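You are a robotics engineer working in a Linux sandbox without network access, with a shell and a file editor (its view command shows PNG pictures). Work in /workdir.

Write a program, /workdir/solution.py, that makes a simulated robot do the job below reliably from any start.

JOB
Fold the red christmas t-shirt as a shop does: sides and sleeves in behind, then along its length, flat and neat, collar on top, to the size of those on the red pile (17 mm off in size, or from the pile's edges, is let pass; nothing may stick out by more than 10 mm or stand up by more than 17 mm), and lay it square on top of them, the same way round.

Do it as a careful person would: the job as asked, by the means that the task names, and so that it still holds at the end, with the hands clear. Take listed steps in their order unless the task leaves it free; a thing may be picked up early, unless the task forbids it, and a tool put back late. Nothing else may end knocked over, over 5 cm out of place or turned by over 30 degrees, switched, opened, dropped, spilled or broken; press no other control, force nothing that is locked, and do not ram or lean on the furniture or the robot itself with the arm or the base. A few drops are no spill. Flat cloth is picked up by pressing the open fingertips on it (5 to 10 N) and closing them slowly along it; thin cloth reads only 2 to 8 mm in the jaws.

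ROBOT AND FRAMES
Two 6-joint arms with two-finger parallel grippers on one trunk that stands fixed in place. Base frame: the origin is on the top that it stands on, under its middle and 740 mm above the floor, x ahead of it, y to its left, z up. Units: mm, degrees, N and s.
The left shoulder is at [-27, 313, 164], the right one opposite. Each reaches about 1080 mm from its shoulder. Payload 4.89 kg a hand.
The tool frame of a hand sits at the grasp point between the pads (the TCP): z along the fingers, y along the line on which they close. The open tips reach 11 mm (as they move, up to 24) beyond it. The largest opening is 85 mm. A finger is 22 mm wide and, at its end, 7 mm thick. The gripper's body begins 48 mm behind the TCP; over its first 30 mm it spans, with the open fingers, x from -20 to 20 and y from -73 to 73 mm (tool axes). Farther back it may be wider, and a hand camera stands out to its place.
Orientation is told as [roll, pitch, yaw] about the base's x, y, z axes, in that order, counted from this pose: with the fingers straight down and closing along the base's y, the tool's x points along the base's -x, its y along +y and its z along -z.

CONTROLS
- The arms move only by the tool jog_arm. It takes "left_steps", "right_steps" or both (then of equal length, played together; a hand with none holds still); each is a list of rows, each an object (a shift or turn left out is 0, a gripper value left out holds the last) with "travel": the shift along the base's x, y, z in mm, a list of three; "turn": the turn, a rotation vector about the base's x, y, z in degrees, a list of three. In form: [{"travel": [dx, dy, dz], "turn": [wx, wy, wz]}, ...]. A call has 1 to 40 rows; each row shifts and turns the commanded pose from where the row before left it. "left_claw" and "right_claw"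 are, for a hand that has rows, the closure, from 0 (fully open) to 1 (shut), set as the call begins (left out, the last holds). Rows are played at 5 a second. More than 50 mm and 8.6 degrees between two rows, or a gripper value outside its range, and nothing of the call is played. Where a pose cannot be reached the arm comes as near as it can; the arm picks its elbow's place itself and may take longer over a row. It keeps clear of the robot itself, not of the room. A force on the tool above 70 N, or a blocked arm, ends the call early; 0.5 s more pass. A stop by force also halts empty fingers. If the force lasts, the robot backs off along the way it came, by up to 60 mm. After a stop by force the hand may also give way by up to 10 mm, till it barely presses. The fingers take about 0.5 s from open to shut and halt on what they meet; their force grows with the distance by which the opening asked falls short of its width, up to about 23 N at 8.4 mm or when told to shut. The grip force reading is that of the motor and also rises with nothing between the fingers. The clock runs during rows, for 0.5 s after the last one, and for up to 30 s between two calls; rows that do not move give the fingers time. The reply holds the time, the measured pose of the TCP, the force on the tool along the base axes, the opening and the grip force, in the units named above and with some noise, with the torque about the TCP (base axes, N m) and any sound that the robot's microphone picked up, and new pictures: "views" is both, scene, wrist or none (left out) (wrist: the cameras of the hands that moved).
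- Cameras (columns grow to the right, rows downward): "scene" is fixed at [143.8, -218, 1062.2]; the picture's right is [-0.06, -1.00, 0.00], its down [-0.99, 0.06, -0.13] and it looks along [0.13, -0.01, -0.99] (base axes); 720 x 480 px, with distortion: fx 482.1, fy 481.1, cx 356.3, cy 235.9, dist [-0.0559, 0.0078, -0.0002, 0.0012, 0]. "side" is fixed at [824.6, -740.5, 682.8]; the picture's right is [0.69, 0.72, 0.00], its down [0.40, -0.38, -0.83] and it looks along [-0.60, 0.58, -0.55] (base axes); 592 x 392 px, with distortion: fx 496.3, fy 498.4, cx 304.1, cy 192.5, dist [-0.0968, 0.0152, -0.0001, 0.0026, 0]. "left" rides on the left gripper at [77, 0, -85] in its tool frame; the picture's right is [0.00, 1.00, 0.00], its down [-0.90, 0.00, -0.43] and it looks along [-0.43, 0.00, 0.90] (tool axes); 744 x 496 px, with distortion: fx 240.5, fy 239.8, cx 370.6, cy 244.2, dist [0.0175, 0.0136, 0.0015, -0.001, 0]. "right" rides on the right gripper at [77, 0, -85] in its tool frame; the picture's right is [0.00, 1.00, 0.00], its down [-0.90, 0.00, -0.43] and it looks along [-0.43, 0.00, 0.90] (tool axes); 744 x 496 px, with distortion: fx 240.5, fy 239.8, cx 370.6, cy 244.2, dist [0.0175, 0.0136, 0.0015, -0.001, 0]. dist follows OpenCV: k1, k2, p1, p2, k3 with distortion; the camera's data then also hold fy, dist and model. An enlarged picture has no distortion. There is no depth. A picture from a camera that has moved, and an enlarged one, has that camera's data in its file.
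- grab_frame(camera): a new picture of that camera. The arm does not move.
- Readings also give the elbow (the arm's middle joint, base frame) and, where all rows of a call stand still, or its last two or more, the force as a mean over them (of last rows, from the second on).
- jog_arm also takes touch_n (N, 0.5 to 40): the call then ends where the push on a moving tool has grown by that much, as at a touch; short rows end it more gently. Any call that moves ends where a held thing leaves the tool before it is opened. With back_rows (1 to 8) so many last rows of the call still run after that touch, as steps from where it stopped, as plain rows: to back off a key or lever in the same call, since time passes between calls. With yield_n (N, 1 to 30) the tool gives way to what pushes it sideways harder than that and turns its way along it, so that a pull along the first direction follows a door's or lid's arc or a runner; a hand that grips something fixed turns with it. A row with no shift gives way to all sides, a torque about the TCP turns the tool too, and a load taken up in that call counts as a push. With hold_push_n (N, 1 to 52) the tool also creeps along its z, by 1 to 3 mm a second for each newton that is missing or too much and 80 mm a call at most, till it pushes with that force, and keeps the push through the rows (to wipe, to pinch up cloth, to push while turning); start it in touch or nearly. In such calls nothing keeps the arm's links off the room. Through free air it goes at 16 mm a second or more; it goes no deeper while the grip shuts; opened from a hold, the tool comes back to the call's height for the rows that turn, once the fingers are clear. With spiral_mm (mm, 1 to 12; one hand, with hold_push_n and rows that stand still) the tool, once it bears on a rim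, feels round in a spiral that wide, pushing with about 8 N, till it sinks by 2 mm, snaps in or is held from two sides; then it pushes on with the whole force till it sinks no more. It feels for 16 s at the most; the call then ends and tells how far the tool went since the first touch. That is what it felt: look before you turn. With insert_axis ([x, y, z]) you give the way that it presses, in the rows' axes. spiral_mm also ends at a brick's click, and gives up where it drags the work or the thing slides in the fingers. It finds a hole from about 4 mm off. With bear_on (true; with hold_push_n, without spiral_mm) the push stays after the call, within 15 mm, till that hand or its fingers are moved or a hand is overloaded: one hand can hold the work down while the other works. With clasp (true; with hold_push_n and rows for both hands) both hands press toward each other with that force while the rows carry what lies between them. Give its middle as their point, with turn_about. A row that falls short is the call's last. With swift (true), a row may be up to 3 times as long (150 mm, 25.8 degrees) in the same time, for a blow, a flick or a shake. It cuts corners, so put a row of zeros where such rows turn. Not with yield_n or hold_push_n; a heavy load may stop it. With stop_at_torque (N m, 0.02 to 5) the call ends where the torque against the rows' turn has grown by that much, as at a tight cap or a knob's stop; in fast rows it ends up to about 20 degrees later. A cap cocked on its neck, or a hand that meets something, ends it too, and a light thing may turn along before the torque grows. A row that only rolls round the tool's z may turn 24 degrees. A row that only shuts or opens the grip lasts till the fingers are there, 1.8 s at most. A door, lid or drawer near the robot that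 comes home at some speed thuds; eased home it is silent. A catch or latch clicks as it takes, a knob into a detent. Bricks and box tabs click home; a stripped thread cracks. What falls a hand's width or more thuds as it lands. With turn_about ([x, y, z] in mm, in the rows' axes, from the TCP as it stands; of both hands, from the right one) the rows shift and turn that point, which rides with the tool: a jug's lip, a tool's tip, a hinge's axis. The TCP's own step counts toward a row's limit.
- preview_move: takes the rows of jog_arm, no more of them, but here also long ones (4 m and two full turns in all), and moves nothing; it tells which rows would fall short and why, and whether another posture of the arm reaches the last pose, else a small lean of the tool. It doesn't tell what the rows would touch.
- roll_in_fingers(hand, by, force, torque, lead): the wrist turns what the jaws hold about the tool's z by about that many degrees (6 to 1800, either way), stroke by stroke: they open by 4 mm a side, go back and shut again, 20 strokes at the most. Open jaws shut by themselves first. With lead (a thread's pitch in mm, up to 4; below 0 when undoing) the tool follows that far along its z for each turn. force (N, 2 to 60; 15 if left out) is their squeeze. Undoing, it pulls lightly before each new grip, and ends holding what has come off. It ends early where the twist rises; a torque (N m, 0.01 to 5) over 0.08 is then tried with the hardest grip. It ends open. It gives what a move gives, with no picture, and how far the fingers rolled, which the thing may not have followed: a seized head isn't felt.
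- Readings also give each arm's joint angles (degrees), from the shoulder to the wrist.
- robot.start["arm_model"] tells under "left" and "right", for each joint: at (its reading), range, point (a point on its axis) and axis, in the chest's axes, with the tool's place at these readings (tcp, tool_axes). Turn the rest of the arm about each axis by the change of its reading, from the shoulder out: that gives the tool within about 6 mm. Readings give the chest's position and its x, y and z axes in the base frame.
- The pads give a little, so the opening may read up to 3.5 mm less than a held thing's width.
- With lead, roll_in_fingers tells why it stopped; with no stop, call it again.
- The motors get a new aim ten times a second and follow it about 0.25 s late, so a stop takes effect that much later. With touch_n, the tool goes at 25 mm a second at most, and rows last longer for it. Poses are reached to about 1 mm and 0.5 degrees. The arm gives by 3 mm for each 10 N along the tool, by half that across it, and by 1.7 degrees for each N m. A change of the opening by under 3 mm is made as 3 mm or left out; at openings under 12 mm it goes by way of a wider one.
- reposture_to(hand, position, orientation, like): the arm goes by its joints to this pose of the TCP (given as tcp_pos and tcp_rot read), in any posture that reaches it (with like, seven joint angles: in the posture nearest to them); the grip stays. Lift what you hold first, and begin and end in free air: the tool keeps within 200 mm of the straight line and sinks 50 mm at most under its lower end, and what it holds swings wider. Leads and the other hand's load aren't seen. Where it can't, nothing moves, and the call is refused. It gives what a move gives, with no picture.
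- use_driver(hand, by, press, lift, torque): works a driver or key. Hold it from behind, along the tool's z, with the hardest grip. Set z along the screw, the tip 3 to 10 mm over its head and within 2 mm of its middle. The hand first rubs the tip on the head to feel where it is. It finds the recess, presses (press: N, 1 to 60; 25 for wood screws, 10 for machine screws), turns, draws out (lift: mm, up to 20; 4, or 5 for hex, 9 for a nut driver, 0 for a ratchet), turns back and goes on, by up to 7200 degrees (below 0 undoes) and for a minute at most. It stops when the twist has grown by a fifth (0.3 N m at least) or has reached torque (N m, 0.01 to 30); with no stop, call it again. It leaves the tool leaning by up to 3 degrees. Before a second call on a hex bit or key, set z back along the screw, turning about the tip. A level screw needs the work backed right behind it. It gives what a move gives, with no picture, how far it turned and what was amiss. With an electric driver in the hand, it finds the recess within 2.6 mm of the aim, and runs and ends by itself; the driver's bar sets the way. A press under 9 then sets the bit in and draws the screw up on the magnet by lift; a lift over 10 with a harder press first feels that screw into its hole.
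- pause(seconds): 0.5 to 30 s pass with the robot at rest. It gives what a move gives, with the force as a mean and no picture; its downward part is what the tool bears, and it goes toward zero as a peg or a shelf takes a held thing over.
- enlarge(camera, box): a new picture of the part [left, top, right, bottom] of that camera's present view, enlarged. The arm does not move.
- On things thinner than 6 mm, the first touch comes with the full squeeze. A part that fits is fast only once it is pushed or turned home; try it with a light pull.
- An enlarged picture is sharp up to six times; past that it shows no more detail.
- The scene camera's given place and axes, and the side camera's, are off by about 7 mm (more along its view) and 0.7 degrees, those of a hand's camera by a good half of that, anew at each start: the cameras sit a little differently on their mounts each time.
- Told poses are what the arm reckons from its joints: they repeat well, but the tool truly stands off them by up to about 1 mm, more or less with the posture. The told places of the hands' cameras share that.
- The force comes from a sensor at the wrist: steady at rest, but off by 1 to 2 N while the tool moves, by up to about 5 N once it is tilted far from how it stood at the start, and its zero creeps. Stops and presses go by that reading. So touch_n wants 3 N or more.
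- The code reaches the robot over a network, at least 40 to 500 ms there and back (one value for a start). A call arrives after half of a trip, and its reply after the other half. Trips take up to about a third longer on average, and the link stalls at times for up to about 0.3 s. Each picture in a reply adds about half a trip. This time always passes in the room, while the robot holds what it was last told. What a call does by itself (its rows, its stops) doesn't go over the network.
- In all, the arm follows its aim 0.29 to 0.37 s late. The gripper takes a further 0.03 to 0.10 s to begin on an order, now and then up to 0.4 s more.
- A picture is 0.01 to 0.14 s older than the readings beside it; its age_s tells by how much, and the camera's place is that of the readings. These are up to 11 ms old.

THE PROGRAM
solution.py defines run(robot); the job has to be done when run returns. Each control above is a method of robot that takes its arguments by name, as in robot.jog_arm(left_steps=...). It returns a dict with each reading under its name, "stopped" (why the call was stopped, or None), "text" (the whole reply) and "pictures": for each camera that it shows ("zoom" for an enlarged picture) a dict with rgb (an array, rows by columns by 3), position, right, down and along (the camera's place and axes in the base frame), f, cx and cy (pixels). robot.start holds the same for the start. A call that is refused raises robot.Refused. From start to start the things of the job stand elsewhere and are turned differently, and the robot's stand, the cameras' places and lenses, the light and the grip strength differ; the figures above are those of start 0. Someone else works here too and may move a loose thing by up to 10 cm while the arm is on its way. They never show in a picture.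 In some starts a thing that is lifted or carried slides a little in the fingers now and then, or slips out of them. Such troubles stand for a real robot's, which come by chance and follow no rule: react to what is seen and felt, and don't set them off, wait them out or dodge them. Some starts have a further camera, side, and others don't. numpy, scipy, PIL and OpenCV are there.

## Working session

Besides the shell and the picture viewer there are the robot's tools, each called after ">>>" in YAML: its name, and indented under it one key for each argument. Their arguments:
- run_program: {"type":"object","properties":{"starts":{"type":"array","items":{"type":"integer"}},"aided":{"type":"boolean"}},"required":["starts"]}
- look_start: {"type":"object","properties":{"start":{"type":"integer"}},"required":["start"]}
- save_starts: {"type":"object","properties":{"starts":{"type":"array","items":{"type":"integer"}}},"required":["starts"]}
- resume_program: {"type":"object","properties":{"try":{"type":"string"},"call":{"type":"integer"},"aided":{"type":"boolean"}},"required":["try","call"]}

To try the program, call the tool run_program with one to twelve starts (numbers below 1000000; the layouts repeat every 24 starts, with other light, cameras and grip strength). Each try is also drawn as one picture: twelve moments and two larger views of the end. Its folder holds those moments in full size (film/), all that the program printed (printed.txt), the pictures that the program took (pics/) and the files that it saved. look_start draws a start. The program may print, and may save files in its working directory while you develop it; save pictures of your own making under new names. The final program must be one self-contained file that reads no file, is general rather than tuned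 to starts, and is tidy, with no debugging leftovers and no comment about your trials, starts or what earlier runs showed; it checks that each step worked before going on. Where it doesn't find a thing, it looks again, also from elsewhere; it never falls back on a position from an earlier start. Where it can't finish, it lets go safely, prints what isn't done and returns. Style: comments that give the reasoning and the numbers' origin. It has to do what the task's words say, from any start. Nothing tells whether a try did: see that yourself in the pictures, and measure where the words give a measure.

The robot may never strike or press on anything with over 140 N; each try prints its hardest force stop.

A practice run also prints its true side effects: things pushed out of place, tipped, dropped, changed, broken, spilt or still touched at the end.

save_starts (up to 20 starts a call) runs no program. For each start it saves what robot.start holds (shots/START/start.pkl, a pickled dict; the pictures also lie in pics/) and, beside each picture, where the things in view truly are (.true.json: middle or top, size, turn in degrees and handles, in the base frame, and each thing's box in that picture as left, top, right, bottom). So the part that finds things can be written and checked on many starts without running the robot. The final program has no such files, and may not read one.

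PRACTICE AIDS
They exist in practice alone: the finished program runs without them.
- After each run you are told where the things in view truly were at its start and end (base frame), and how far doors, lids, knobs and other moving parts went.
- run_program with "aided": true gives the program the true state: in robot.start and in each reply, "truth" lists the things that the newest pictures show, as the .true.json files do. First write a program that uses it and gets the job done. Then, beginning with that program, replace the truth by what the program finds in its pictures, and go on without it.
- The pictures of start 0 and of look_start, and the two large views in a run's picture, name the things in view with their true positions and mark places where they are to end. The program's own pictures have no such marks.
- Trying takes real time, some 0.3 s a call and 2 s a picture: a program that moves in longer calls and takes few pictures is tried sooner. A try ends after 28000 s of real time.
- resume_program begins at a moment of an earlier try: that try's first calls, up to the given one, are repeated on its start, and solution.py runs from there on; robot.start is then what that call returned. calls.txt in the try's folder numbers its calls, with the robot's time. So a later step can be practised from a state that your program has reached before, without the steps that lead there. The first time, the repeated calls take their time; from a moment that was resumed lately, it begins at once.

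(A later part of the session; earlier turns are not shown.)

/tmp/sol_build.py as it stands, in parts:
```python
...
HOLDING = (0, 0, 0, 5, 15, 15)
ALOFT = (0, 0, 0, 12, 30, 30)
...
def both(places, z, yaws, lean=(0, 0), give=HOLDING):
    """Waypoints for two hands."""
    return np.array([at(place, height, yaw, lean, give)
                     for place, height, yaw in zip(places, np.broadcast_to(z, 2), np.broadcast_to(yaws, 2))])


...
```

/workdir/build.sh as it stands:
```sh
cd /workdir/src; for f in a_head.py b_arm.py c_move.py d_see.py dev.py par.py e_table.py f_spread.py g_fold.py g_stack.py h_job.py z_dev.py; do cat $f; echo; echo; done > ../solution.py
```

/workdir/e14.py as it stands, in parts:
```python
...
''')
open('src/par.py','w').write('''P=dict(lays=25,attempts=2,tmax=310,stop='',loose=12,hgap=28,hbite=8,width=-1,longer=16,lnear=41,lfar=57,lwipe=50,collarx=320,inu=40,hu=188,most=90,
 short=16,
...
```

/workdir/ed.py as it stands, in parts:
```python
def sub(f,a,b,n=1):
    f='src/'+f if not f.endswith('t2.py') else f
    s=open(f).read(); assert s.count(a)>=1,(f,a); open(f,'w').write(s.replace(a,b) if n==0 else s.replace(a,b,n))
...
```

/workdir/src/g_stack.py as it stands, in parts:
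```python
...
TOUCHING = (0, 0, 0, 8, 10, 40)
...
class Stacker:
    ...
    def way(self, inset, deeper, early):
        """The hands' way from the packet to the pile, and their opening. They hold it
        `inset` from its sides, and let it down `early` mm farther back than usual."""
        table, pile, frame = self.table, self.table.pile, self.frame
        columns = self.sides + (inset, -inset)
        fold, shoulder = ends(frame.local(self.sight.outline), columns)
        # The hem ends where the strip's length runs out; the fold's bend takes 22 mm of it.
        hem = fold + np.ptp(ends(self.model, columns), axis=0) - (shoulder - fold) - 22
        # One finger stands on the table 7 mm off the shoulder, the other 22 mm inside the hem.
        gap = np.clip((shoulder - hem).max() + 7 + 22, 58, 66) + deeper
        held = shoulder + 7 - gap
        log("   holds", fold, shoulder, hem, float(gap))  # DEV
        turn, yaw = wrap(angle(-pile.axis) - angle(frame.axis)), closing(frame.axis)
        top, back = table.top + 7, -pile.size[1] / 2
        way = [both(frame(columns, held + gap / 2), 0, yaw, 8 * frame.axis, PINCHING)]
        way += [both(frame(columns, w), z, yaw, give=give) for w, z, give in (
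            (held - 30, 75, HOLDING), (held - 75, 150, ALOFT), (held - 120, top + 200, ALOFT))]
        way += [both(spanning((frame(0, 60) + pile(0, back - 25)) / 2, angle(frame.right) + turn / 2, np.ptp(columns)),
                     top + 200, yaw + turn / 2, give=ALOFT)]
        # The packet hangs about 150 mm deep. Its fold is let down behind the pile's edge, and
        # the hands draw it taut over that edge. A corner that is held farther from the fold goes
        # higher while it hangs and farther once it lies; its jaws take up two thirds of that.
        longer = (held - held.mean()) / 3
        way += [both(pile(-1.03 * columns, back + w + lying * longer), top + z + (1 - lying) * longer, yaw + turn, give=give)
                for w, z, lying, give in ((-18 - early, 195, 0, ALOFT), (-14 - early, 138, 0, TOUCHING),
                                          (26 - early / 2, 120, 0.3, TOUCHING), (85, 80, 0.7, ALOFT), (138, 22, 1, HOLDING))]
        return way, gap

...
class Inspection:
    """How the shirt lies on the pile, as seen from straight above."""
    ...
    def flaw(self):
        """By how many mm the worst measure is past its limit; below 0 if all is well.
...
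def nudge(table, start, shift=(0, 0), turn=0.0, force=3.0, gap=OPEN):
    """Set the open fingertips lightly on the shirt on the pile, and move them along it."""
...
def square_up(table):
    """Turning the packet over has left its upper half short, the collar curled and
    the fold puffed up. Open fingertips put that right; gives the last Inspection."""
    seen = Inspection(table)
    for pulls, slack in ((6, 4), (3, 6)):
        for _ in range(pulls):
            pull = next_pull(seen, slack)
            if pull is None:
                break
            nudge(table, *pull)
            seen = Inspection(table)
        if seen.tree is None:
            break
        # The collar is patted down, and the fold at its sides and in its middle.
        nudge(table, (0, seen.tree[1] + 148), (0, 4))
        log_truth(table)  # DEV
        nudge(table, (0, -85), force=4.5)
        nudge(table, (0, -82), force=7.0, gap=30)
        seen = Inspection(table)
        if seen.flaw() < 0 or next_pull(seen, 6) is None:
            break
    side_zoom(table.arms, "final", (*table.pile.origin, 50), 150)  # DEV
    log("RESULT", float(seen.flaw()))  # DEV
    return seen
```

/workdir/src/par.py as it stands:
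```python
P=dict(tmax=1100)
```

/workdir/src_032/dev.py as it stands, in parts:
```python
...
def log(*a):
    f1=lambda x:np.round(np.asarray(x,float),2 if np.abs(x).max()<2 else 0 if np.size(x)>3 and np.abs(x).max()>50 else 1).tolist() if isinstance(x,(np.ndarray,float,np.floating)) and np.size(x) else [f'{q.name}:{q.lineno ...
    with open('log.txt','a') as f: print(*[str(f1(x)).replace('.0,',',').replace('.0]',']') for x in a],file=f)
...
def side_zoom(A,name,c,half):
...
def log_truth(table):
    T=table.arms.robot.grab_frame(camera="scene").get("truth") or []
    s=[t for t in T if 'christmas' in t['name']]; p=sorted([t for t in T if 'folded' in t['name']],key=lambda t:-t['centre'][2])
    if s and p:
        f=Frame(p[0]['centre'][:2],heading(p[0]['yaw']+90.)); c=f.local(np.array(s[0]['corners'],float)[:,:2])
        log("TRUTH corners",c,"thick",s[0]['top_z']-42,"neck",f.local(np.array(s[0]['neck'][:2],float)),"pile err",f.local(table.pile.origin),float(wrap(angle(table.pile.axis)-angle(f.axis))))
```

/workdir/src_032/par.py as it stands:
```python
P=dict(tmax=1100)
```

```bash
cd /workdir; cat src/g_fold.py
```

```text
# ---------------------------------------------------------------------------
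# Folding
# ---------------------------------------------------------------------------

def edge(sight, frame, side, rows):
    """How far from the frame's middle line the outline runs on one side (+1 or -1), at some w."""
    u, w = frame.local(sight.outline).T
    return np.array([np.max(side * u[np.abs(w - row) < 4], initial=0) for row in rows])


def fold_in(sight, frame, side, rows, expected):
    """How far from the frame's middle line a fold shows between two rows. A
    sleeve may lie across it, so the inner part of the outline counts."""
    if sight is None:
        return expected
    u, w = frame.local(sight.outline).T
    fold = (sight.seen & (side * sight.normals @ frame.right > 0.85) & (np.abs(side * u - expected) < 36)
            & (w > rows[0]) & (w < rows[1]))
    log("   fold_in", side, int(fold.sum()), side * u[fold][::2])  # DEV
    return np.percentile(np.r_[side * u[fold], [expected] * int(fold.sum() < 3)], 35)


def ends(outline, columns):
    """The least and the greatest w of an outline, at some u."""
    u, w = outline.T
    crossings = [w[np.abs(u - column) < 6] for column in columns]
    if min(map(len, crossings)) < 2:
        raise Trouble("the shirt has an odd shape")
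    return np.array([(some.min(), some.max()) for some in crossings]).T


def straight(rows, values):
    """The straight line through most of the values, as a function of w."""
    slope, offset = stats.theilslopes(values, rows, method="joint")[:2]
    return lambda w: offset + slope * np.asarray(w, float)


def pulled(frame, side, rows, pulls):
    """The frame after its middle line was drawn to one side by `pulls` at two rows."""
    first, second = frame(side * pulls, rows)
    axis = unit(second - first)
    return Frame(first - rows[0] * axis, axis)


def drag(arms, choice, thickness, force):
    """Press on the cloth at the choice's first waypoints and take it along to its last."""
    arms.press(choice, thickness, force)
    last = choice.way[-1].copy()
    for h in choice.hands:
        last[h, 2] = arms.poses[h, 2] + lowest(last[h], choice.gap) - lowest(arms.poses[h], choice.gap)
    try:
        arms.move({h: [last[h]] for h in choice.hands}, step=16)
    finally:
        arms.shift({h: (0, 0, 50) for h in choice.hands})


def slide(arms, frame, goal, u, rows):
    """Press the fingertips on two places of the cloth and draw it from one frame to another."""
    yaw, turn = closing(frame.axis), wrap(angle(goal.axis) - angle(frame.axis))
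    log("slide", (goal(u, rows) - frame(u, rows)).ravel(), np.array(u, float))  # DEV
    drag(arms, arms.choose([both(frame(u, rows), 0, yaw, give=SLIDING),
                            both(goal(u, rows), 0, yaw + turn, give=SLIDING)], 22), 1, 6.0)
    return goal


def persist(step, *args):
    """Repeat a step, each time with a deeper bite, while the fingers miss the cloth."""
    for deeper in (0, 4, 8):
        try:
            return step(*args, deeper)
        except Missed as why:
            print("Trying again:", why)
            log("TROUBLE", why, traceback.extract_tb(why.__traceback__)[1:][-4:])  # DEV
    raise Trouble("the cloth can't be caught")


# A side is held at the hem's corner and on the sleeve's upper edge, 26 mm beyond
# the trunk's width: the rest of the sleeve then hangs down outside and comes to
# lie on the flap, short of the fold.
SIDE_HOLDS = np.array([[HEM_CORNER[0] - 11, 10.0], [188.0, 355.5]])
SIDE_ROWS, SIDE_GAP = SIDE_HOLDS[:, 1], 30.0
END_ZONES = ((12, 90), (330, 405))      # the rows by which a fold is judged for each of those holds
SLIDE_ROWS = np.array([60.0, 335.0])
SHORT = np.array([20.0, 17.0])          # a flap first stops this far short of its line, and is then trimmed by sight


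class Folder:
    """Folds the shirt that lies face down. The table is too narrow for both
    its sides to be in reach at once, so it is slid to and fro."""

    def __init__(self, table, sight):
        self.table, self.arms, self.sight, self.frame = table, table.arms, sight, sight.frame
        self.far = int(np.sign(sight.frame.right[0]))

    def fold_sides(self):
        """The far side comes first: hanging over the table's edge, it would
        draw the shirt after it. Gives the frame of the strip that is left."""
        width = self.table.pile.size[0] - 1
        self.slide_in()
        # Once let go, a fold eases outwards by 3 mm; more if the shirt is
        # then drawn along by its flap, or if it lies over the other sleeve.
        eases = np.array([7, 9] if self.elbow_room(self.frame) < 174 else [3, 3])
        persist(self.fold_side, self.far, width / 2 - eases, None)
        self.look_again(-self.far)
        self.slide_out()
        first = self.far_fold()
        log("first", first, eases)  # DEV
        if np.abs(first - width / 2).max() > 23 + 2 * self.arms.leeway():
            raise Trouble("the first fold lies too far from its line")
        persist(self.fold_side, -self.far, width - first - (2, 10), first)
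        return self.frame

    def far_fold(self):
        return np.array([np.percentile(edge(self.sight, self.frame, self.far, np.arange(*zone, 8.0)), 70)
                         for zone in END_ZONES])

    def look_again(self, side):
        """Find the shirt near where it is expected, by one half of its trunk."""
        expected = self.frame
        self.sight = sight = self.table.shirt(expected(side * 30, 215), 340)
        half = (PATTERN[:, 0] * side > -60) & (PATTERN[:, 1] < 220)
        sight.fit((-np.inf, self.table.end), [expected])
        if sight.agreement(half) < 0.3:
            sight.fit((-np.inf, self.table.end), [expected] + [
                guess for guess in sight.guesses() if guess.axis @ expected.axis > 0.9
                and length(guess.origin - expected.origin) < 150])
        if sight.agreement(half) < 0.3:
            raise Trouble("the shirt does not lie flat any more")
        self.frame = sight.frame
        log("half", sight.frame.local(expected.origin), float(wrap(angle(sight.frame.axis) - angle(expected.axis))), edge(sight, sight.frame, -side, np.arange(10, 400, 32)))  # DEV

    def slide_in(self):
        """Draw the flat shirt towards the robot, while its far side is out of reach."""
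        for slack in (8, 20, 20):
            beyond = self.frame(self.far * SIDE_HOLDS[:, 0], SIDE_ROWS)[:, 0] - self.table.reach
            if beyond.max() < slack:
                return
            goal = pulled(self.frame, -self.far, SIDE_ROWS, np.maximum(beyond + 8, 0))
            self.frame = slide(self.arms, self.frame, goal, -self.far * 40, SLIDE_ROWS)
            self.look_again(self.far)

    def elbow_room(self, frame):
        """How well a hand reaches the near sleeve of a shirt that lies there. It has to lean by
        20 degrees at 165 mm from its base; by more straight ahead of it, or beside the robot."""
        hold = frame(*(SIDE_HOLDS[1] * (-self.far, 1)))
        return (length(hold - self.table.place(*BASES[0, :2]))
                - 0.3 * max(abs(hold[1]) - 360, 0) - 0.35 * max(170 - hold[0], 0))

    def roomier(self, frame):
        """The nearest frame in which the near sleeve is in easy reach: farther out,
        then nearer to the pile. The far fold stays on the table, or its flap would fall open."""
        table, rows = self.table, np.array([0.0, 410.0])
        now, most = frame(0, rows), min(table.end - 90, table.wall - 135)
        for x in np.r_[np.arange(now[1, 0] - 40, most, 10), most]:
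            xs = np.minimum(np.maximum((x, x + 40), now[:, 0]), most)
            frame = Frame((xs[0], now[0, 1]), table.place(xs[1] - xs[0], rows[1]))
            if self.elbow_room(frame) > 200:
                break
        for _ in range(8):
            nearer = Frame(frame(0, -5), frame.axis)
            if self.elbow_room(frame) > 200 or table.pile.distance(nearer(-self.far * np.arange(-90, 161, 10.0), 0)).min() < 30:
                break
            frame = nearer
        return frame

    def slide_out(self):
        """Draw the half-folded shirt away from the robot, till its near side is in reach."""
        for enough, least in ((180, 10), (160, 22), (160, 22)):
            frame, goal = self.frame, self.roomier(self.frame)
            if self.elbow_room(frame) > enough or self.elbow_room(goal) < self.elbow_room(frame) + least:
                return
            u = np.minimum(self.table.reach - 8 - goal(0, SLIDE_ROWS)[:, 0], 60)
            self.frame = slide(self.arms, frame, goal, self.far * u, SLIDE_ROWS)
            self.look_again(-self.far)

    def side_way(self, frame, side, u, lines, deeper=0):
        """The best Choice for turning a side over from holds at u, and the frame afterwards."""
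        # Closing drags the cloth outwards by most of the inner finger's way.
        goal, choices = pulled(frame, side, SIDE_ROWS, np.array([11.0, 8.0])), []
        # A hand can lean only across its jaws' line, so near its base the
        # jaws on the sleeve are twisted from across the shirt towards its length.
        for twist in (0, 25, 45, 60, 75):
            jaws, rows = heading(np.array([0.0, -twist])), SIDE_ROWS - (0, deeper + twist / 9)
            held_u, held_w = (np.c_[u, rows] - SIDE_GAP / 2 * jaws).T
            # Twisted jaws roll the fold farther in, by about 0.45 mm a degree.
            yaw, line = closing(frame(side * jaws[:, 0], jaws[:, 1]) - frame.origin), lines + SHORT + (0, 0.45 * twist)
            flap = held_u - line
            way = [both(frame(side * u, rows), 0, yaw, give=PINCHING), both(frame(side * (u + 4), held_w), 14, yaw)]
            # The flap rolls over in a low arc, drawn 6 mm longer to keep it smooth.
            way += [both(goal(side * (line + out * flap), held_w + (0, 6)), z + up * np.minimum(0.8 * flap, 75), yaw)
                    for out, z, up in ((1, 14, 0), (0.5, 10, 0.7), (-0.1, 10, 1), (-0.7, 14, 0.5), (-1, 22, 0))]
            choices += [choice._replace(cost=choice.cost + twist / 15) for choice in self.arms.choices(way, SIDE_GAP)]
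            if any(choice.cost < 4 + twist / 15 for choice in choices):
                break
        return min(choices, key=lambda choice: choice.cost, default=None), goal

    def fold_side(self, side, lines, opposite, deeper):
        """Turn one side over, so that the fold's outside comes to u = lines;
        `opposite` is where the other side's fold runs, if there is one."""
        if deeper:
            self.look_again(side)
        arms, sight, frame = self.arms, self.sight, self.frame
        u = np.array([np.median(edge(sight, frame, side, row + np.array([-6, 2, 10]))) for row in SIDE_ROWS]) - 11
        u = np.minimum(u - (deeper, 0), (np.inf, SIDE_HOLDS[1, 0]))
        u -= np.maximum(frame(side * u, SIDE_ROWS)[:, 0] - (self.table.end - 20), 0)
        if np.any(u < lines + 30):
            raise Trouble("a side of the shirt does not lie flat")
        for nearer in (0, 12, 24):
            choice, goal = self.side_way(frame, side, u - (0, nearer), lines, deeper)
            if choice:
                break
        else:
            raise Trouble("a side of the shirt is out of reach")
        log("side", side, int(choice.cost), np.array(lines), u, nearer, goal.origin, float(angle(goal.axis)), choice.way[0, :, :6])  # DEV
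        arms.pinch(choice, side * frame.right)
        arms.follow(choice.way[1:], step=25, rest=1)
        # The flap has stopped short. Each hand's camera shows how far the fold
        # has still to roll; the hand goes twice as far.
        shifts = {}
        for k, hand in enumerate(choice.hands):
            near = self.table.sight(self.table.view(hand), 8.0, goal(0, SIDE_ROWS[k]))
            # Where the fingers hide it, it has come nearer to them than expected.
            ahead = fold_in(near, goal, side, END_ZONES[k], lines[k] + SHORT[k] - 7) - lines[k]
            log("trim", k, float(ahead))  # DEV
            if opposite is not None and k == 0:
                # At the hem the other fold shows too, and tells how far the whole shirt has slid.
                ahead += (fold_in(near, goal, -side, END_ZONES[k], opposite[k]) - opposite[k]) / 2
                log("trim+", float(ahead))  # DEV
            shifts[hand] = (*(-side * np.clip(2 * ahead, 0, 80) * goal.right), -9)
        arms.shift(shifts, step=14)
        arms.release()
        self.frame = goal

    def fold_length(self, frame, deeper):
        """Lay the hem on the shoulders. Gives the frame of the packet (at its
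        fold, towards the collar), and the outline of its collar's end in that frame."""
        table, arms, gap, bite = self.table, self.arms, 34, 12 + deeper
        sight = table.shirt(frame(0, 215), 300, 6.0)
        # Cloth that hangs over the table's edge would slip off once the strip is drawn along.
        w = frame.local(sight.outline)[:, 1]
        beyond = np.array([sight.outline[half, 0].max(initial=0) for half in (w < 200, w > 200)]) - table.end
        log("beyond", beyond)  # DEV
        if beyond.max() > 4:
            goal = pulled(frame, -self.far, SLIDE_ROWS, np.clip(beyond + 15, 15, 45))
            frame = slide(arms, frame, goal, -self.far * 30, SLIDE_ROWS - (0, 45))
            sight = table.shirt(frame(0, 215), 300, 6.0)
        snap_sight(sight)  # DEV
        side_zoom(arms, "strip", frame(0, 290), 150)  # DEV
        box = Box(sight.outline, frame.axis)
        frame, rows = Frame(box(0, -box.size[1] / 2), box.axis), np.arange(14, 390, 8.0)
        left, right = (edge(sight, frame, side, rows) for side in (-1, 1))
        log("strip", box.size, left[::4], right[::4], ends(frame.local(sight.outline), (-78, 78)))  # DEV
        # A strip that is a little bent needs a wider box than the packet will.
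        if abs(box.size[0] - table.pile.size[0] - 7) > 17 + 2 * arms.leeway() or abs(box.size[1] - NECK[1]) > 40:
            raise Trouble("the sides are not folded to the pile's width")
        # The strip may be a little bent; the collar's half gives the packet its line.
        hem_middle = frame(np.median((right - left)[:5]) / 2, 0)
        frame = pulled(frame, 1, rows[[0, -1]], straight(rows[22:], (right - left)[22:] / 2)(rows[[0, -1]]))
        columns = np.array([-68.0, 68.0])
        grasps = frame.local(hem_middle)[0] + columns
        model = frame.local(sight.outline)
        held, shoulders = ends(model, grasps)[0] + bite + gap / 2, ends(model, (-70, 70))[1].min()
        # The hem's edge unrolls 29 mm beyond the fingers. It has to end 12 to 28 mm
        # short of the shoulders, for a pinch there to catch both halves; within
        # that, the fold goes where the packet gets the pile's length in the end.
        landing = 2 * (model[:, 1].max() - table.pile.size[1] - 16) - held.mean()
        landing = np.clip(landing, shoulders - 29 - 28, shoulders - 29 - 12)
        line = (held.mean() + landing) / 2
        flap = line - held
        # Drawn towards the pile's side, the collar comes away from the arm's base.
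        # The first 25 mm of that only take up slack.
        pull = min(table.side * frame(0, shoulders)[1] - 235, table.side * frame(0, line)[1] - table.border - 55)
        pull = max(pull + 25, gap / 2 + 8)
        low, yaw = table.top + 30 if pull > 40 else 25, closing(frame.axis)

        def arc(goal, points):
            return [both(goal(1.03 * columns, line + out * flap), z, yaw) for out, z in points]

        goal, descent = Frame(frame(0, -pull), frame.axis), ((0.8, 65), (1, 20))
        choice = arms.choose([both(frame(grasps, held - gap / 2), 0, yaw, give=PINCHING),
                              both(frame(grasps, held - gap / 2 + 4), low, yaw)]
                             + arc(goal, ((-1 + 0.002 * low, low), (-0.4, 115), (0.3, 115), *descent)), gap)
        arms.pinch(choice, -frame.axis, 2)
        arms.follow(choice.way[1:-2], step=30, rest=1)
        # Half way over, a hand's camera shows where the pull has left the collar.
        last, part, best = choice.way[-2:].copy(), model[:, 1] > shoulders - 90, 0.45
        for hand in (int(table.side < 0), int(table.side > 0)):
            collar = table.sight(table.view(hand), 6.0, goal(0, 370))
            found, share = collar.find(model, part, goal) if collar else (goal, 0)
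            if collar: snap("arc", collar.view, 6.0, goal(0, 300), 200, [goal(*model.T)], [(p, (0, 255, 0)) for p in found(*model[part].T)])  # DEV
            log("arc", pull, landing, shoulders, share, goal.local(found(0, 400)), float(wrap(angle(found.axis) - angle(goal.axis))))  # DEV
            if share > best:
                best, better = share, found
            if best > 0.7:
                break
        if best > 0.45:
            last[..., :2], goal = better(*np.moveaxis(goal.local(last[..., :2]), -1, 0)), better
        arms.follow(last, step=30)
        arms.release(50 * goal.axis)
        return Frame(goal(0, line), goal.axis), model - (0, line)
```

```bash
cd /workdir; cat ed.py; cat > e_034.py <<'EOF'
from ed import *
sub('g_stack.py','''        # higher while it hangs and farther once it lies; its jaws take up two thirds of that.
        longer = (held - held.mean()) / 3
        way += [both(pile(-1.03 * columns, back + w + lying * longer), top + z + (1 - lying) * longer, yaw + turn, give=give)
                for w, z, lying, give in ((-18 - early, 195, 0, ALOFT), (-14 - early, 138, 0, TOUCHING),
                                          (26 - early / 2, 120, 0.3, TOUCHING), (85, 80, 0.7, ALOFT), (138, 22, 1, HOLDING))]
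''','''        # higher while it hangs and farther once it lies; its jaws take up a fifth of that.
        longer = 0.8 * (held - held.mean())
        # Where the collar goes away from the robot, the outer wrist has to lean more than the
        # inner one. That swings its side of the fold forwards and outwards by some mm.
        cramped = table.side * max(pile.axis[0], 0)
        way += [both(pile(-1.03 * columns - 5 * cramped * min(2 - 2 * lying, 1), back + w + lying * longer + cramped * np.array([-3, 3])),
                     top + z + (1 - lying) * longer, yaw + turn, give=give)
                for w, z, lying, give in ((-18 - early, 195, 0, ALOFT), (-14 - early, 138, 0, TOUCHING),
                                          (26 - early / 2, 120, 0.3, TOUCHING), (85, 80, 0.7, ALOFT), (138, 22, 1, HOLDING))]
''')
sub('g_stack.py','''    side_zoom(table.arms, "final", (*table.pile.origin, 50), 150)  # DEV
    log("RESULT", float(seen.flaw()))  # DEV
''','''    side_zoom(table.arms, "final", (*table.pile.origin, 50), 150)  # DEV
    log("RESULT", float(seen.flaw()))  # DEV
    if seen.tree is not None: pat_experiment(table, seen)  # DEV
''')
open('src/dev.py','a').write('''def pat_experiment(table,seen):
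    w=seen.tree[1]
    for name,pats in (("cornerL",[((-58,-85),44,6)]),("cornerR",[((58,-85),44,6)]),("fold",[((0,-92),85,8)]),("body",[((0,-25),85,8),((0,35),85,8)]),("collar",[((0,w+148),30,7)]),("shoulders",[((-62,w+130),44,6),((62,w+130),44,6)])):
        for place,gap,force in pats: nudge(table,place,force=force,gap=gap)
        log("PAT",name); log_truth(table)
    Inspection(table)
    side_zoom(table.arms, "after", (*table.pile.origin, 50), 150)
    raise Done
''')
open('src/par.py','w').write('P=dict(tmax=820)\n')
EOF
python3 e_034.py && sh build.sh && time sh dry.sh 16 0 5 13
```

```text
def sub(f,a,b,n=1):
    f='src/'+f if not f.endswith('t2.py') else f
    s=open(f).read(); assert s.count(a)>=1,(f,a); open(f,'w').write(s.replace(a,b) if n==0 else s.replace(a,b,n))
def cut(f,a,b,new):
    f='src/'+f; s=open(f).read(); i=s.index(a); j=s.index(b,i) if b else len(s); open(f,'w').write(s[:i]+new+s[j:])
16 t 407.7 31.5 cost [0, 0, 0, 6, 2, 0, 0, 4, 3, 2, 6, 3, 1, 0, 0, 0, 0]
    | carry 19 14 0 0 56 [[-10, -8], [9, -8]] [[-6, -7], [-37, 47]] [[-5, -7], [-20, 42]] [[-5, -6], [-13, 33]] [[-3, -5], [-8, 25]] [80, 81, 80, 82] | aside -8.0 0.95
0 t 439.2 40.3 cost [2, 0, 0, 16, 2, 0, 3, 1, 0, 3, 3, 1, 7, 2, 2, 1, 0, 0, 0]
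    | carry 19 14 0 0 40 [[2, -8], [-1, -8]] [[-13, -26], [-1, 12]] [[-26, -29], [-7, 13]] [[-42, -17], [-25, 16]] [[-38, -12], [-23, 16]] [-64, 116, -63, 116] | aside -11.0 13.1
5 t 403.6 34.9 cost [0, 0, 0, 8, 2, 1, 0, 4, 4, 1, 5, 4, 2, 0, 0, 0, 0]
    | carry 19 14 0 0 75 [[-9, -6], [10, -6]] [[-17, 45], [-28, 64]] [[-10, 38], [-15, 53]] [[-6, 28], [-10, 39]] [[-3, 20], [-6, 28]] [-68, 117, -65, 116] | aside -8.3 10.5
13 t 426.2 38.1 cost [0, 0, 0, 21, 1, 0, 4, 2, 1, 0, 1, 1, 0, 2, 1, 1, 0, 0, 0, 0]
    | carry 19 14 0 0 34 [[-1, -8], [19, -8]] [[-3, 4], [-15, -32]] [[-3, 4], [-18, -35]] [[-3, 5], [-34, -38]] [[-3, 5], [-33, -31]] [-72, 108, -73, 108] | aside -7.0 -10.0
real	1m36.565s
user	2m26.101s
sys	0m2.431s
```

```bash
cd /workdir; cat src/d_see.py
```

```text
# ---------------------------------------------------------------------------
# Seeing. Pictures are redrawn as maps of a level plane, in base coordinates.
# ---------------------------------------------------------------------------

CELL = 1.5                      # mm; about a hand camera's pixel from 360 mm
MAP = np.stack(np.meshgrid(np.arange(-150, 720, CELL), np.arange(-680, 680, CELL), indexing="ij"), -1)
SPACING = 4.0                   # mm between the points of an outline


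class Frame:
    """A place and a direction on the table: w counts along it, u to its right."""

    def __init__(self, origin, axis):
        self.origin, self.axis = np.array(origin, float), unit(axis)
        self.right = -across(self.axis)

    def __call__(self, u, w):
        return self.origin + np.multiply.outer(u, self.right) + np.multiply.outer(w, self.axis)

    def local(self, points):
        return (points - self.origin) @ np.stack([self.right, self.axis], -1)


class Box(Frame):
    """The smallest rectangle round some points, its axis nearest to `hint`."""

    def __init__(self, points, hint):
        turn = cv2.minAreaRect(points.astype(np.float32))[2]
        axes = heading(turn + 90.0 * np.arange(4))
        super().__init__((0, 0), axes[np.argmax(axes @ hint)])
        inside = self.local(points)
        self.origin = self(*(inside.min(0) + inside.max(0)) / 2)
        self.size = np.ptp(inside, axis=0)

    def corners(self, margin=0.0):
        return self(*(np.array([[-1, -1], [1, -1], [1, 1], [-1, 1]]) * (self.size / 2 + margin)).T)

    def distance(self, points):
        """How far points lie outside the rectangle (below 0 inside)."""
        out = np.abs(self.local(points)) - self.size / 2
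        return length(np.maximum(out, 0)) + np.minimum(out.max(-1), 0)


def cells(points):
    """Points as OpenCV wants them on a map."""
    return np.round((points - MAP[0, 0]) / CELL)[..., ::-1].astype(np.int32)


def filled(polygon):
    return cv2.fillPoly(np.zeros(MAP.shape[:2], np.uint8), [cells(polygon)], 1) > 0


def resampled(loop):
    """A closed line as evenly spaced points, anticlockwise."""
    if (across(loop) * np.roll(loop, -1, 0)).sum() < 0:
        loop = loop[::-1]
    loop = np.r_[loop, loop[:1]]
    arc = np.r_[0, np.cumsum(length(np.diff(loop, axis=0)))]
    steps = np.arange(0, arc[-1] - SPACING / 2, SPACING)
    return np.stack([np.interp(steps, arc, loop[:, k]) for k in (0, 1)], -1)


def outward(loop, reach=2):
    return -across(unit(np.roll(loop, -reach, 0) - np.roll(loop, reach, 0)))


def outlines(mask, least_area):
    """The outlines of a mask's patches, largest first."""
    found = cv2.findContours(mask.astype(np.uint8), cv2.RETR_EXTERNAL, cv2.CHAIN_APPROX_NONE)[0]
    loops = []
    for contour in sorted(found, key=cv2.contourArea, reverse=True):
        if cv2.contourArea(contour) * CELL ** 2 >= least_area:
            loop = MAP[contour[:, 0, 1], contour[:, 0, 0]]
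            loop = resampled(ndimage.gaussian_filter1d(loop, 1.0, axis=0, mode="wrap"))
            loops.append(loop + outward(loop) * CELL / 2)   # the contour runs through the last cells inside
    return loops


def redness(rgb):
    """About 0.7 on the cloth and near 0 on the table, in light and shade alike."""
    return (rgb[..., 0] - rgb[..., 1:].max(-1)) / (rgb[..., 0] + 8)


RED = 0.3                       # the redness of an even mix of cloth and table


class View:
    """A picture with its camera; `mount` corrects the camera's told place
    (mm) and axes (degrees), and `balls` are the robot's links at the time."""

    def __init__(self, picture, mount=np.zeros(6), balls=STAND_BALLS, radii=STAND_RADIUS):
        self.picture, self.balls, self.radii = picture, balls, radii
        axes = np.stack([picture[k] for k in ("right", "down", "along")], -1)
        self.place = picture["position"] + axes @ mount[:3]
        self.axes = axes @ Rotation.from_rotvec(mount[3:], degrees=True).as_matrix()
        self.maps = {}

    def pixels(self, points, z):
        p = self.picture
        ray = (points - self.place[:2]) @ self.axes[:2] + (z - self.place[2]) * self.axes[2]
        x, y = (ray[..., k] / np.maximum(ray[..., 2], 1) for k in (0, 1))
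        k1, k2, p1, p2, k3 = p.get("dist", np.zeros(5))
        r2 = np.minimum(x * x + y * y, 5)
        scale = 1 + r2 * (k1 + r2 * (k2 + r2 * k3))
        return (p["f"] * (x * scale + 2 * p1 * x * y + p2 * (r2 + 2 * x * x)) + p["cx"],
                p.get("fy", p["f"]) * (y * scale + p1 * (r2 + 2 * y * y) + 2 * p2 * x * y) + p["cy"])

    def map(self, z):
        """The colours of the plane at height z; black outside the picture."""
        if z not in self.maps:
            columns, rows = (np.float32(v) for v in self.pixels(MAP, z))
            rgb = cv2.remap(np.float32(self.picture["rgb"]), columns, rows, cv2.INTER_LINEAR)
            self.maps[z] = cv2.GaussianBlur(rgb, (0, 0), 0.8)
        return self.maps[z]

    def red(self, z):
        return ndimage.binary_opening(redness(self.map(z)) > RED)

    def shows(self, points, z):
        """Whether points are in the picture and not behind the robot."""
        columns, rows = self.pixels(points, z)
        height, width = self.picture["rgb"].shape[:2]
        rays = np.c_[points, np.full(len(points), z)] - self.place
        balls = self.balls - self.place
        depth = unit(rays) @ balls.T
        hidden = ((depth > self.radii + 40) & (depth < length(rays)[:, None])
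                  & (length(balls) ** 2 - depth ** 2 < self.radii ** 2)).any(1)
        return ~hidden & (columns > 5) & (columns < width - 5) & (rows > 5) & (rows < height - 5)

    def onto(self, points, z, new_z):
        """Where points of the map at height z lie if they truly are at new_z."""
        return self.place[:2] + (points - self.place[:2]) * (new_z - self.place[2]) / (z - self.place[2])

    def trees(self, z):
        """The middles of the printed trees: green patches on a white disc."""
        rgb = self.map(z)
        green = (rgb[..., 1] - rgb[..., 0]) / (rgb[..., 1] + 8) > 0.13
        green &= rgb[..., 1] > rgb[..., 2]
        labels, count = ndimage.label(ndimage.binary_closing(ndimage.binary_opening(green), iterations=5))
        areas = np.bincount(labels.ravel()) * CELL ** 2
        return [MAP[labels == k].mean(0) for k in range(1, count + 1) if 500 < areas[k] < 5000]


# ---------------------------------------------------------------------------
# The shirt and the pile
# ---------------------------------------------------------------------------

# Half of the shirt as it lies flat, measured in pictures: u from its middle
# line, w from its hem.
HEM_CORNER, ARMPIT, CUFF_CORNER = np.array([160.0, 0]), np.array([162.0, 257]), np.array([200.0, 250])
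SLEEVE_TIP, SHOULDER, NECK = np.array([243.0, 338]), np.array([130.0, 400]), np.array([47.0, 437])
HALF = np.array([HEM_CORNER, ARMPIT, CUFF_CORNER, SLEEVE_TIP, SHOULDER, NECK, (25, 429), (0, 427)])
PATTERN = resampled(np.r_[HALF, HALF[-2::-1] * (-1, 1)])
PRINT_RADIUS, PRINT_W = 67.0, 280.0
FOLDED = np.array([182.0, 222.0])   # only to know the pile by; its size is then measured


def find_pile(view, z):
    """Among the printed trees, the one that a red rectangle surrounds best:
    (score from 0 to 1, the tree's place, the rectangle), or None."""
    u, w = (g.ravel() for g in np.meshgrid(np.arange(-125, 126, 6.0), np.arange(-145, 146, 6.0)))
    tree_w = -55.0                  # the tree lies this far from the pile's middle, away from the collar
    out = np.maximum(np.abs(u) - FOLDED[0] / 2, np.abs(w) - FOLDED[1] / 2)
    disc = np.hypot(u, w - tree_w) - PRINT_RADIUS
    inside, outside = (out < -6) & (disc > 6) & (w < 90), (out > 8) | (disc < -8)
    red, best = view.red(z), None
    for tree in view.trees(z):
        for turn in range(0, 360, 4):
            frame = Frame(tree - tree_w * heading(turn), heading(turn))
            column, row = np.clip(cells(frame(u, w)), 0, np.array(red.shape[::-1]) - 1).T
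            score = red[row, column][inside].mean() - red[row, column][outside].mean()
            if best is None or score > best[0]:
                best = score, tree, frame
    if best is None:
        return None
    return best[0], best[1], Box(best[2](*(FOLDED / 2 * [[-1, -1], [1, -1], [1, 1], [-1, 1]]).T), best[2].axis)


def depth_in(loop, points):
    """How far points lie inside an outline (below 0 outside)."""
    distance, nearest = spatial.cKDTree(loop).query(points)
    return distance * np.sign(((loop[nearest] - points) * outward(loop)[nearest]).sum(-1))


CLOTH_Z = 3.0                   # the height of a flat shirt's outline


class Sight:
    """The shirt in one picture: its outline, and which points of it are true
    edges rather than the end of what shows."""

    def __init__(self, view, red, outline, seen):
        self.view, self.red, self.outline, self.seen = view, red, outline, seen
        self.middle = MAP[filled(outline)].mean(0)
        self.search, self.normals = spatial.cKDTree(outline), outward(outline)
        self.frame = self.off = None

    def compare(self, model, frame):
        """For each point of a model outline: its place, the nearest point of
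        this outline, and how far off that is (99 if it is no such edge)."""
        points = frame(*model.T)
        off, nearest = self.search.query(points)
        facing = ((frame(*outward(model).T) - frame.origin) * self.normals[nearest]).sum(1)
        return points, nearest, np.where(self.seen[nearest] & (facing > 0.7), off, 99)

    def settle(self, model, frame, part=1.0):
        """Shift and turn a frame till that part of the model lies on the outline."""
        for tolerance in (20, 14, 10, 7, 7):
            points, nearest, off = self.compare(model, frame)
            weight, normal = part * np.exp(-(off / tolerance) ** 2 / 2), self.normals[nearest]
            middle = np.average(points, 0, part + np.zeros(len(points)))
            rows = np.c_[normal, (across(points - middle) * normal).sum(1) / 200]
            error = ((self.outline[nearest] - points) * normal).sum(1)
            step = np.linalg.solve((rows.T * weight) @ rows + 0.5 * np.eye(3), (rows.T * weight) @ error)
            frame = Frame(frame.origin + step[:2] + across(frame.origin - middle) * step[2] / 200,
                          frame.axis + across(frame.axis) * step[2] / 200)
        return frame

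    def find(self, model, part, frame):
        """Where a part of a model outline lies, near a frame; and the share of it that agrees."""
        frames = [self.settle(model, Frame(frame(0, w), frame.axis), part) for w in (0, -20, 20)]
        return max(((f, (self.compare(model, f)[2][part] < 6).mean()) for f in frames), key=lambda found: found[1])

    def guesses(self):
        """Frames in which 160 mm of the outline look like the pattern round a corner."""
        window, count = np.arange(-20, 21), len(self.outline)
        pieces = (self.outline @ (1, 1j))[(np.arange(count)[:, None] + window) % count]
        middles = pieces.mean(1)
        pieces = pieces - middles[:, None]
        for corner in [c * (side, 1) for c in (HEM_CORNER, SLEEVE_TIP, NECK) for side in (-1, 1)]:
            piece = (PATTERN @ (1, 1j))[(np.argmin(length(PATTERN - corner)) + window) % len(PATTERN)]
            match = pieces @ np.conj(piece - piece.mean())
            misfit = (np.abs(pieces) ** 2).sum(1) - 2 * np.abs(match)
            dips = np.flatnonzero(misfit == ndimage.minimum_filter1d(misfit, 15, mode="wrap"))
            for k in dips[np.argsort(misfit[dips])][:4]:
                turn = match[k] / abs(match[k])
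                origin = middles[k] - turn * piece.mean()
                yield Frame((origin.real, origin.imag), (-turn.imag, turn.real))

    def fit(self, flat_x, guesses):
        """Lay the flat pattern on the outline so that as much of it as possible
        agrees. Only between the two flat_x need the cloth lie flat."""
        self.seen = self.seen & (self.outline[:, 0] > flat_x[0])

        def score(frame):
            points, _, off = self.compare(PATTERN, frame)
            stray = depth_in(PATTERN, frame.local(self.outline)) < -25
            missing = (depth_in(self.outline, points) < -20) & (points[:, 0] > flat_x[0] + 30) & (points[:, 0] < flat_x[1])
            return np.exp(-(off / 8) ** 2 / 2).sum() - 0.3 * stray.sum() - 0.4 * missing.sum()

        self.frame = max((self.settle(PATTERN, guess) for guess in guesses), key=score)
        self.off = self.compare(PATTERN, self.frame)[2]
        snap_sight(self)  # DEV

    def agreement(self, part):
        """The share of a part of the pattern that the outline follows."""
        return (self.off[part] < 9).sum() / max(len(self.off[part]), 1)

    def print_shows(self, frame):
        """Whether the cloth is not all red where the print would be."""
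        inside = ndimage.binary_erosion(filled(self.outline), iterations=5)
        inside &= length(MAP - frame(0, PRINT_W)) < PRINT_RADIUS + 10
        return (inside & ~self.red).sum() * CELL ** 2 > 120

    def hem(self, flat_from, expected):
        """A straight edge from whose ends two sides run off squarely, the
        trunk's width apart, can only be the hem. Gives those ends, or None.
        Where the hem is expected to show, it may be less straight and square."""
        line, count = self.outline, len(self.outline)
        sharp = self.sharpness(8)
        corners = np.flatnonzero((sharp == ndimage.maximum_filter1d(sharp, 13, mode="wrap")) & (sharp > 7))
        found = []
        for i, j in itertools.permutations(corners, 2):
            frame = Frame(line[i], across(line[j] - line[i]))
            bow = np.abs(frame.local(line[np.arange(i, i + (j - i) % count) % count])[:, 1]).max()
            # Room is left for a turned corner, and for pleats along the trunk; for
            # deeper ones where the cloth is known not to be bunched up.
            pleats = 58 if min(line[i, 0], line[j, 0]) > flat_from + 80 > 0 else 30
            # The sides are followed for 100 mm, or for 70 if they run into bunched cloth.
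            for last in (26, 18):
                sides = frame.local(line[np.array([i - np.arange(8, last), j + np.arange(8, last)]) % count])
                doubt = bow + 1.5 * np.abs(angle(sides[:, -1] - sides[:, 0]) - 90).max()
                width = sides[1, :, 0].mean() - sides[0, :, 0].mean()
                if doubt < (55 if expected else 29) and -pleats < width - 2 * HEM_CORNER[0] < 12:
                    found.append((doubt, i, j))
        return line[list(min(found)[1:])] if found else None

    def sharpness(self, reach):
        """How far each point stands out from the chord between its neighbours."""
        chord = (np.roll(self.outline, reach, 0) + np.roll(self.outline, -reach, 0)) / 2
        return ((self.outline - chord) * self.normals).sum(1)

    def tip(self, k):
        """Outline point k as a tip: its place and the way into the cloth."""
        near = self.outline[(k + np.arange(-12, 13)) % len(self.outline)]
        return self.outline[k], unit(near.mean(0) - self.outline[k])

    def farthest(self, direction, near, reach):
        """The outline's tip in a direction, within reach of a place; or None."""
        close = length(self.outline - near) < reach
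        if close.any():
            return self.tip(np.argmax(np.where(close, self.outline @ direction, -np.inf)))
        return None

    def corner(self, local):
        """The outline's tip at a corner of the pattern, if that corner lies flat."""
        place, near = self.frame(*local), length(PATTERN - local) < 50
        tip = self.farthest(self.frame(*unit(local - (0, 200))) - self.frame.origin, place, 50)
        if tip is None or not self.seen.any():
            return None
        # A pleat may have shifted the corner; it then still has the pattern's shape.
        off = spatial.cKDTree(self.outline[self.seen]).query(self.frame(*PATTERN[near].T) + tip[0] - place)[0]
        return tip if self.agreement(near) > 0.6 or (off < 8).mean() > 0.85 else None

    def tips(self):
        """The outline's tips, those that stand out most first."""
        score = length(self.outline - self.middle) + 2 * self.sharpness(10)
        score = np.where(ndimage.minimum_filter1d(self.seen, 5, mode="wrap"), score, 0)
        peaks = np.flatnonzero((score == ndimage.maximum_filter1d(score, 21, mode="wrap")) & (score > 0))
        return [self.tip(k) for k in peaks[np.argsort(-score[peaks])]]
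```

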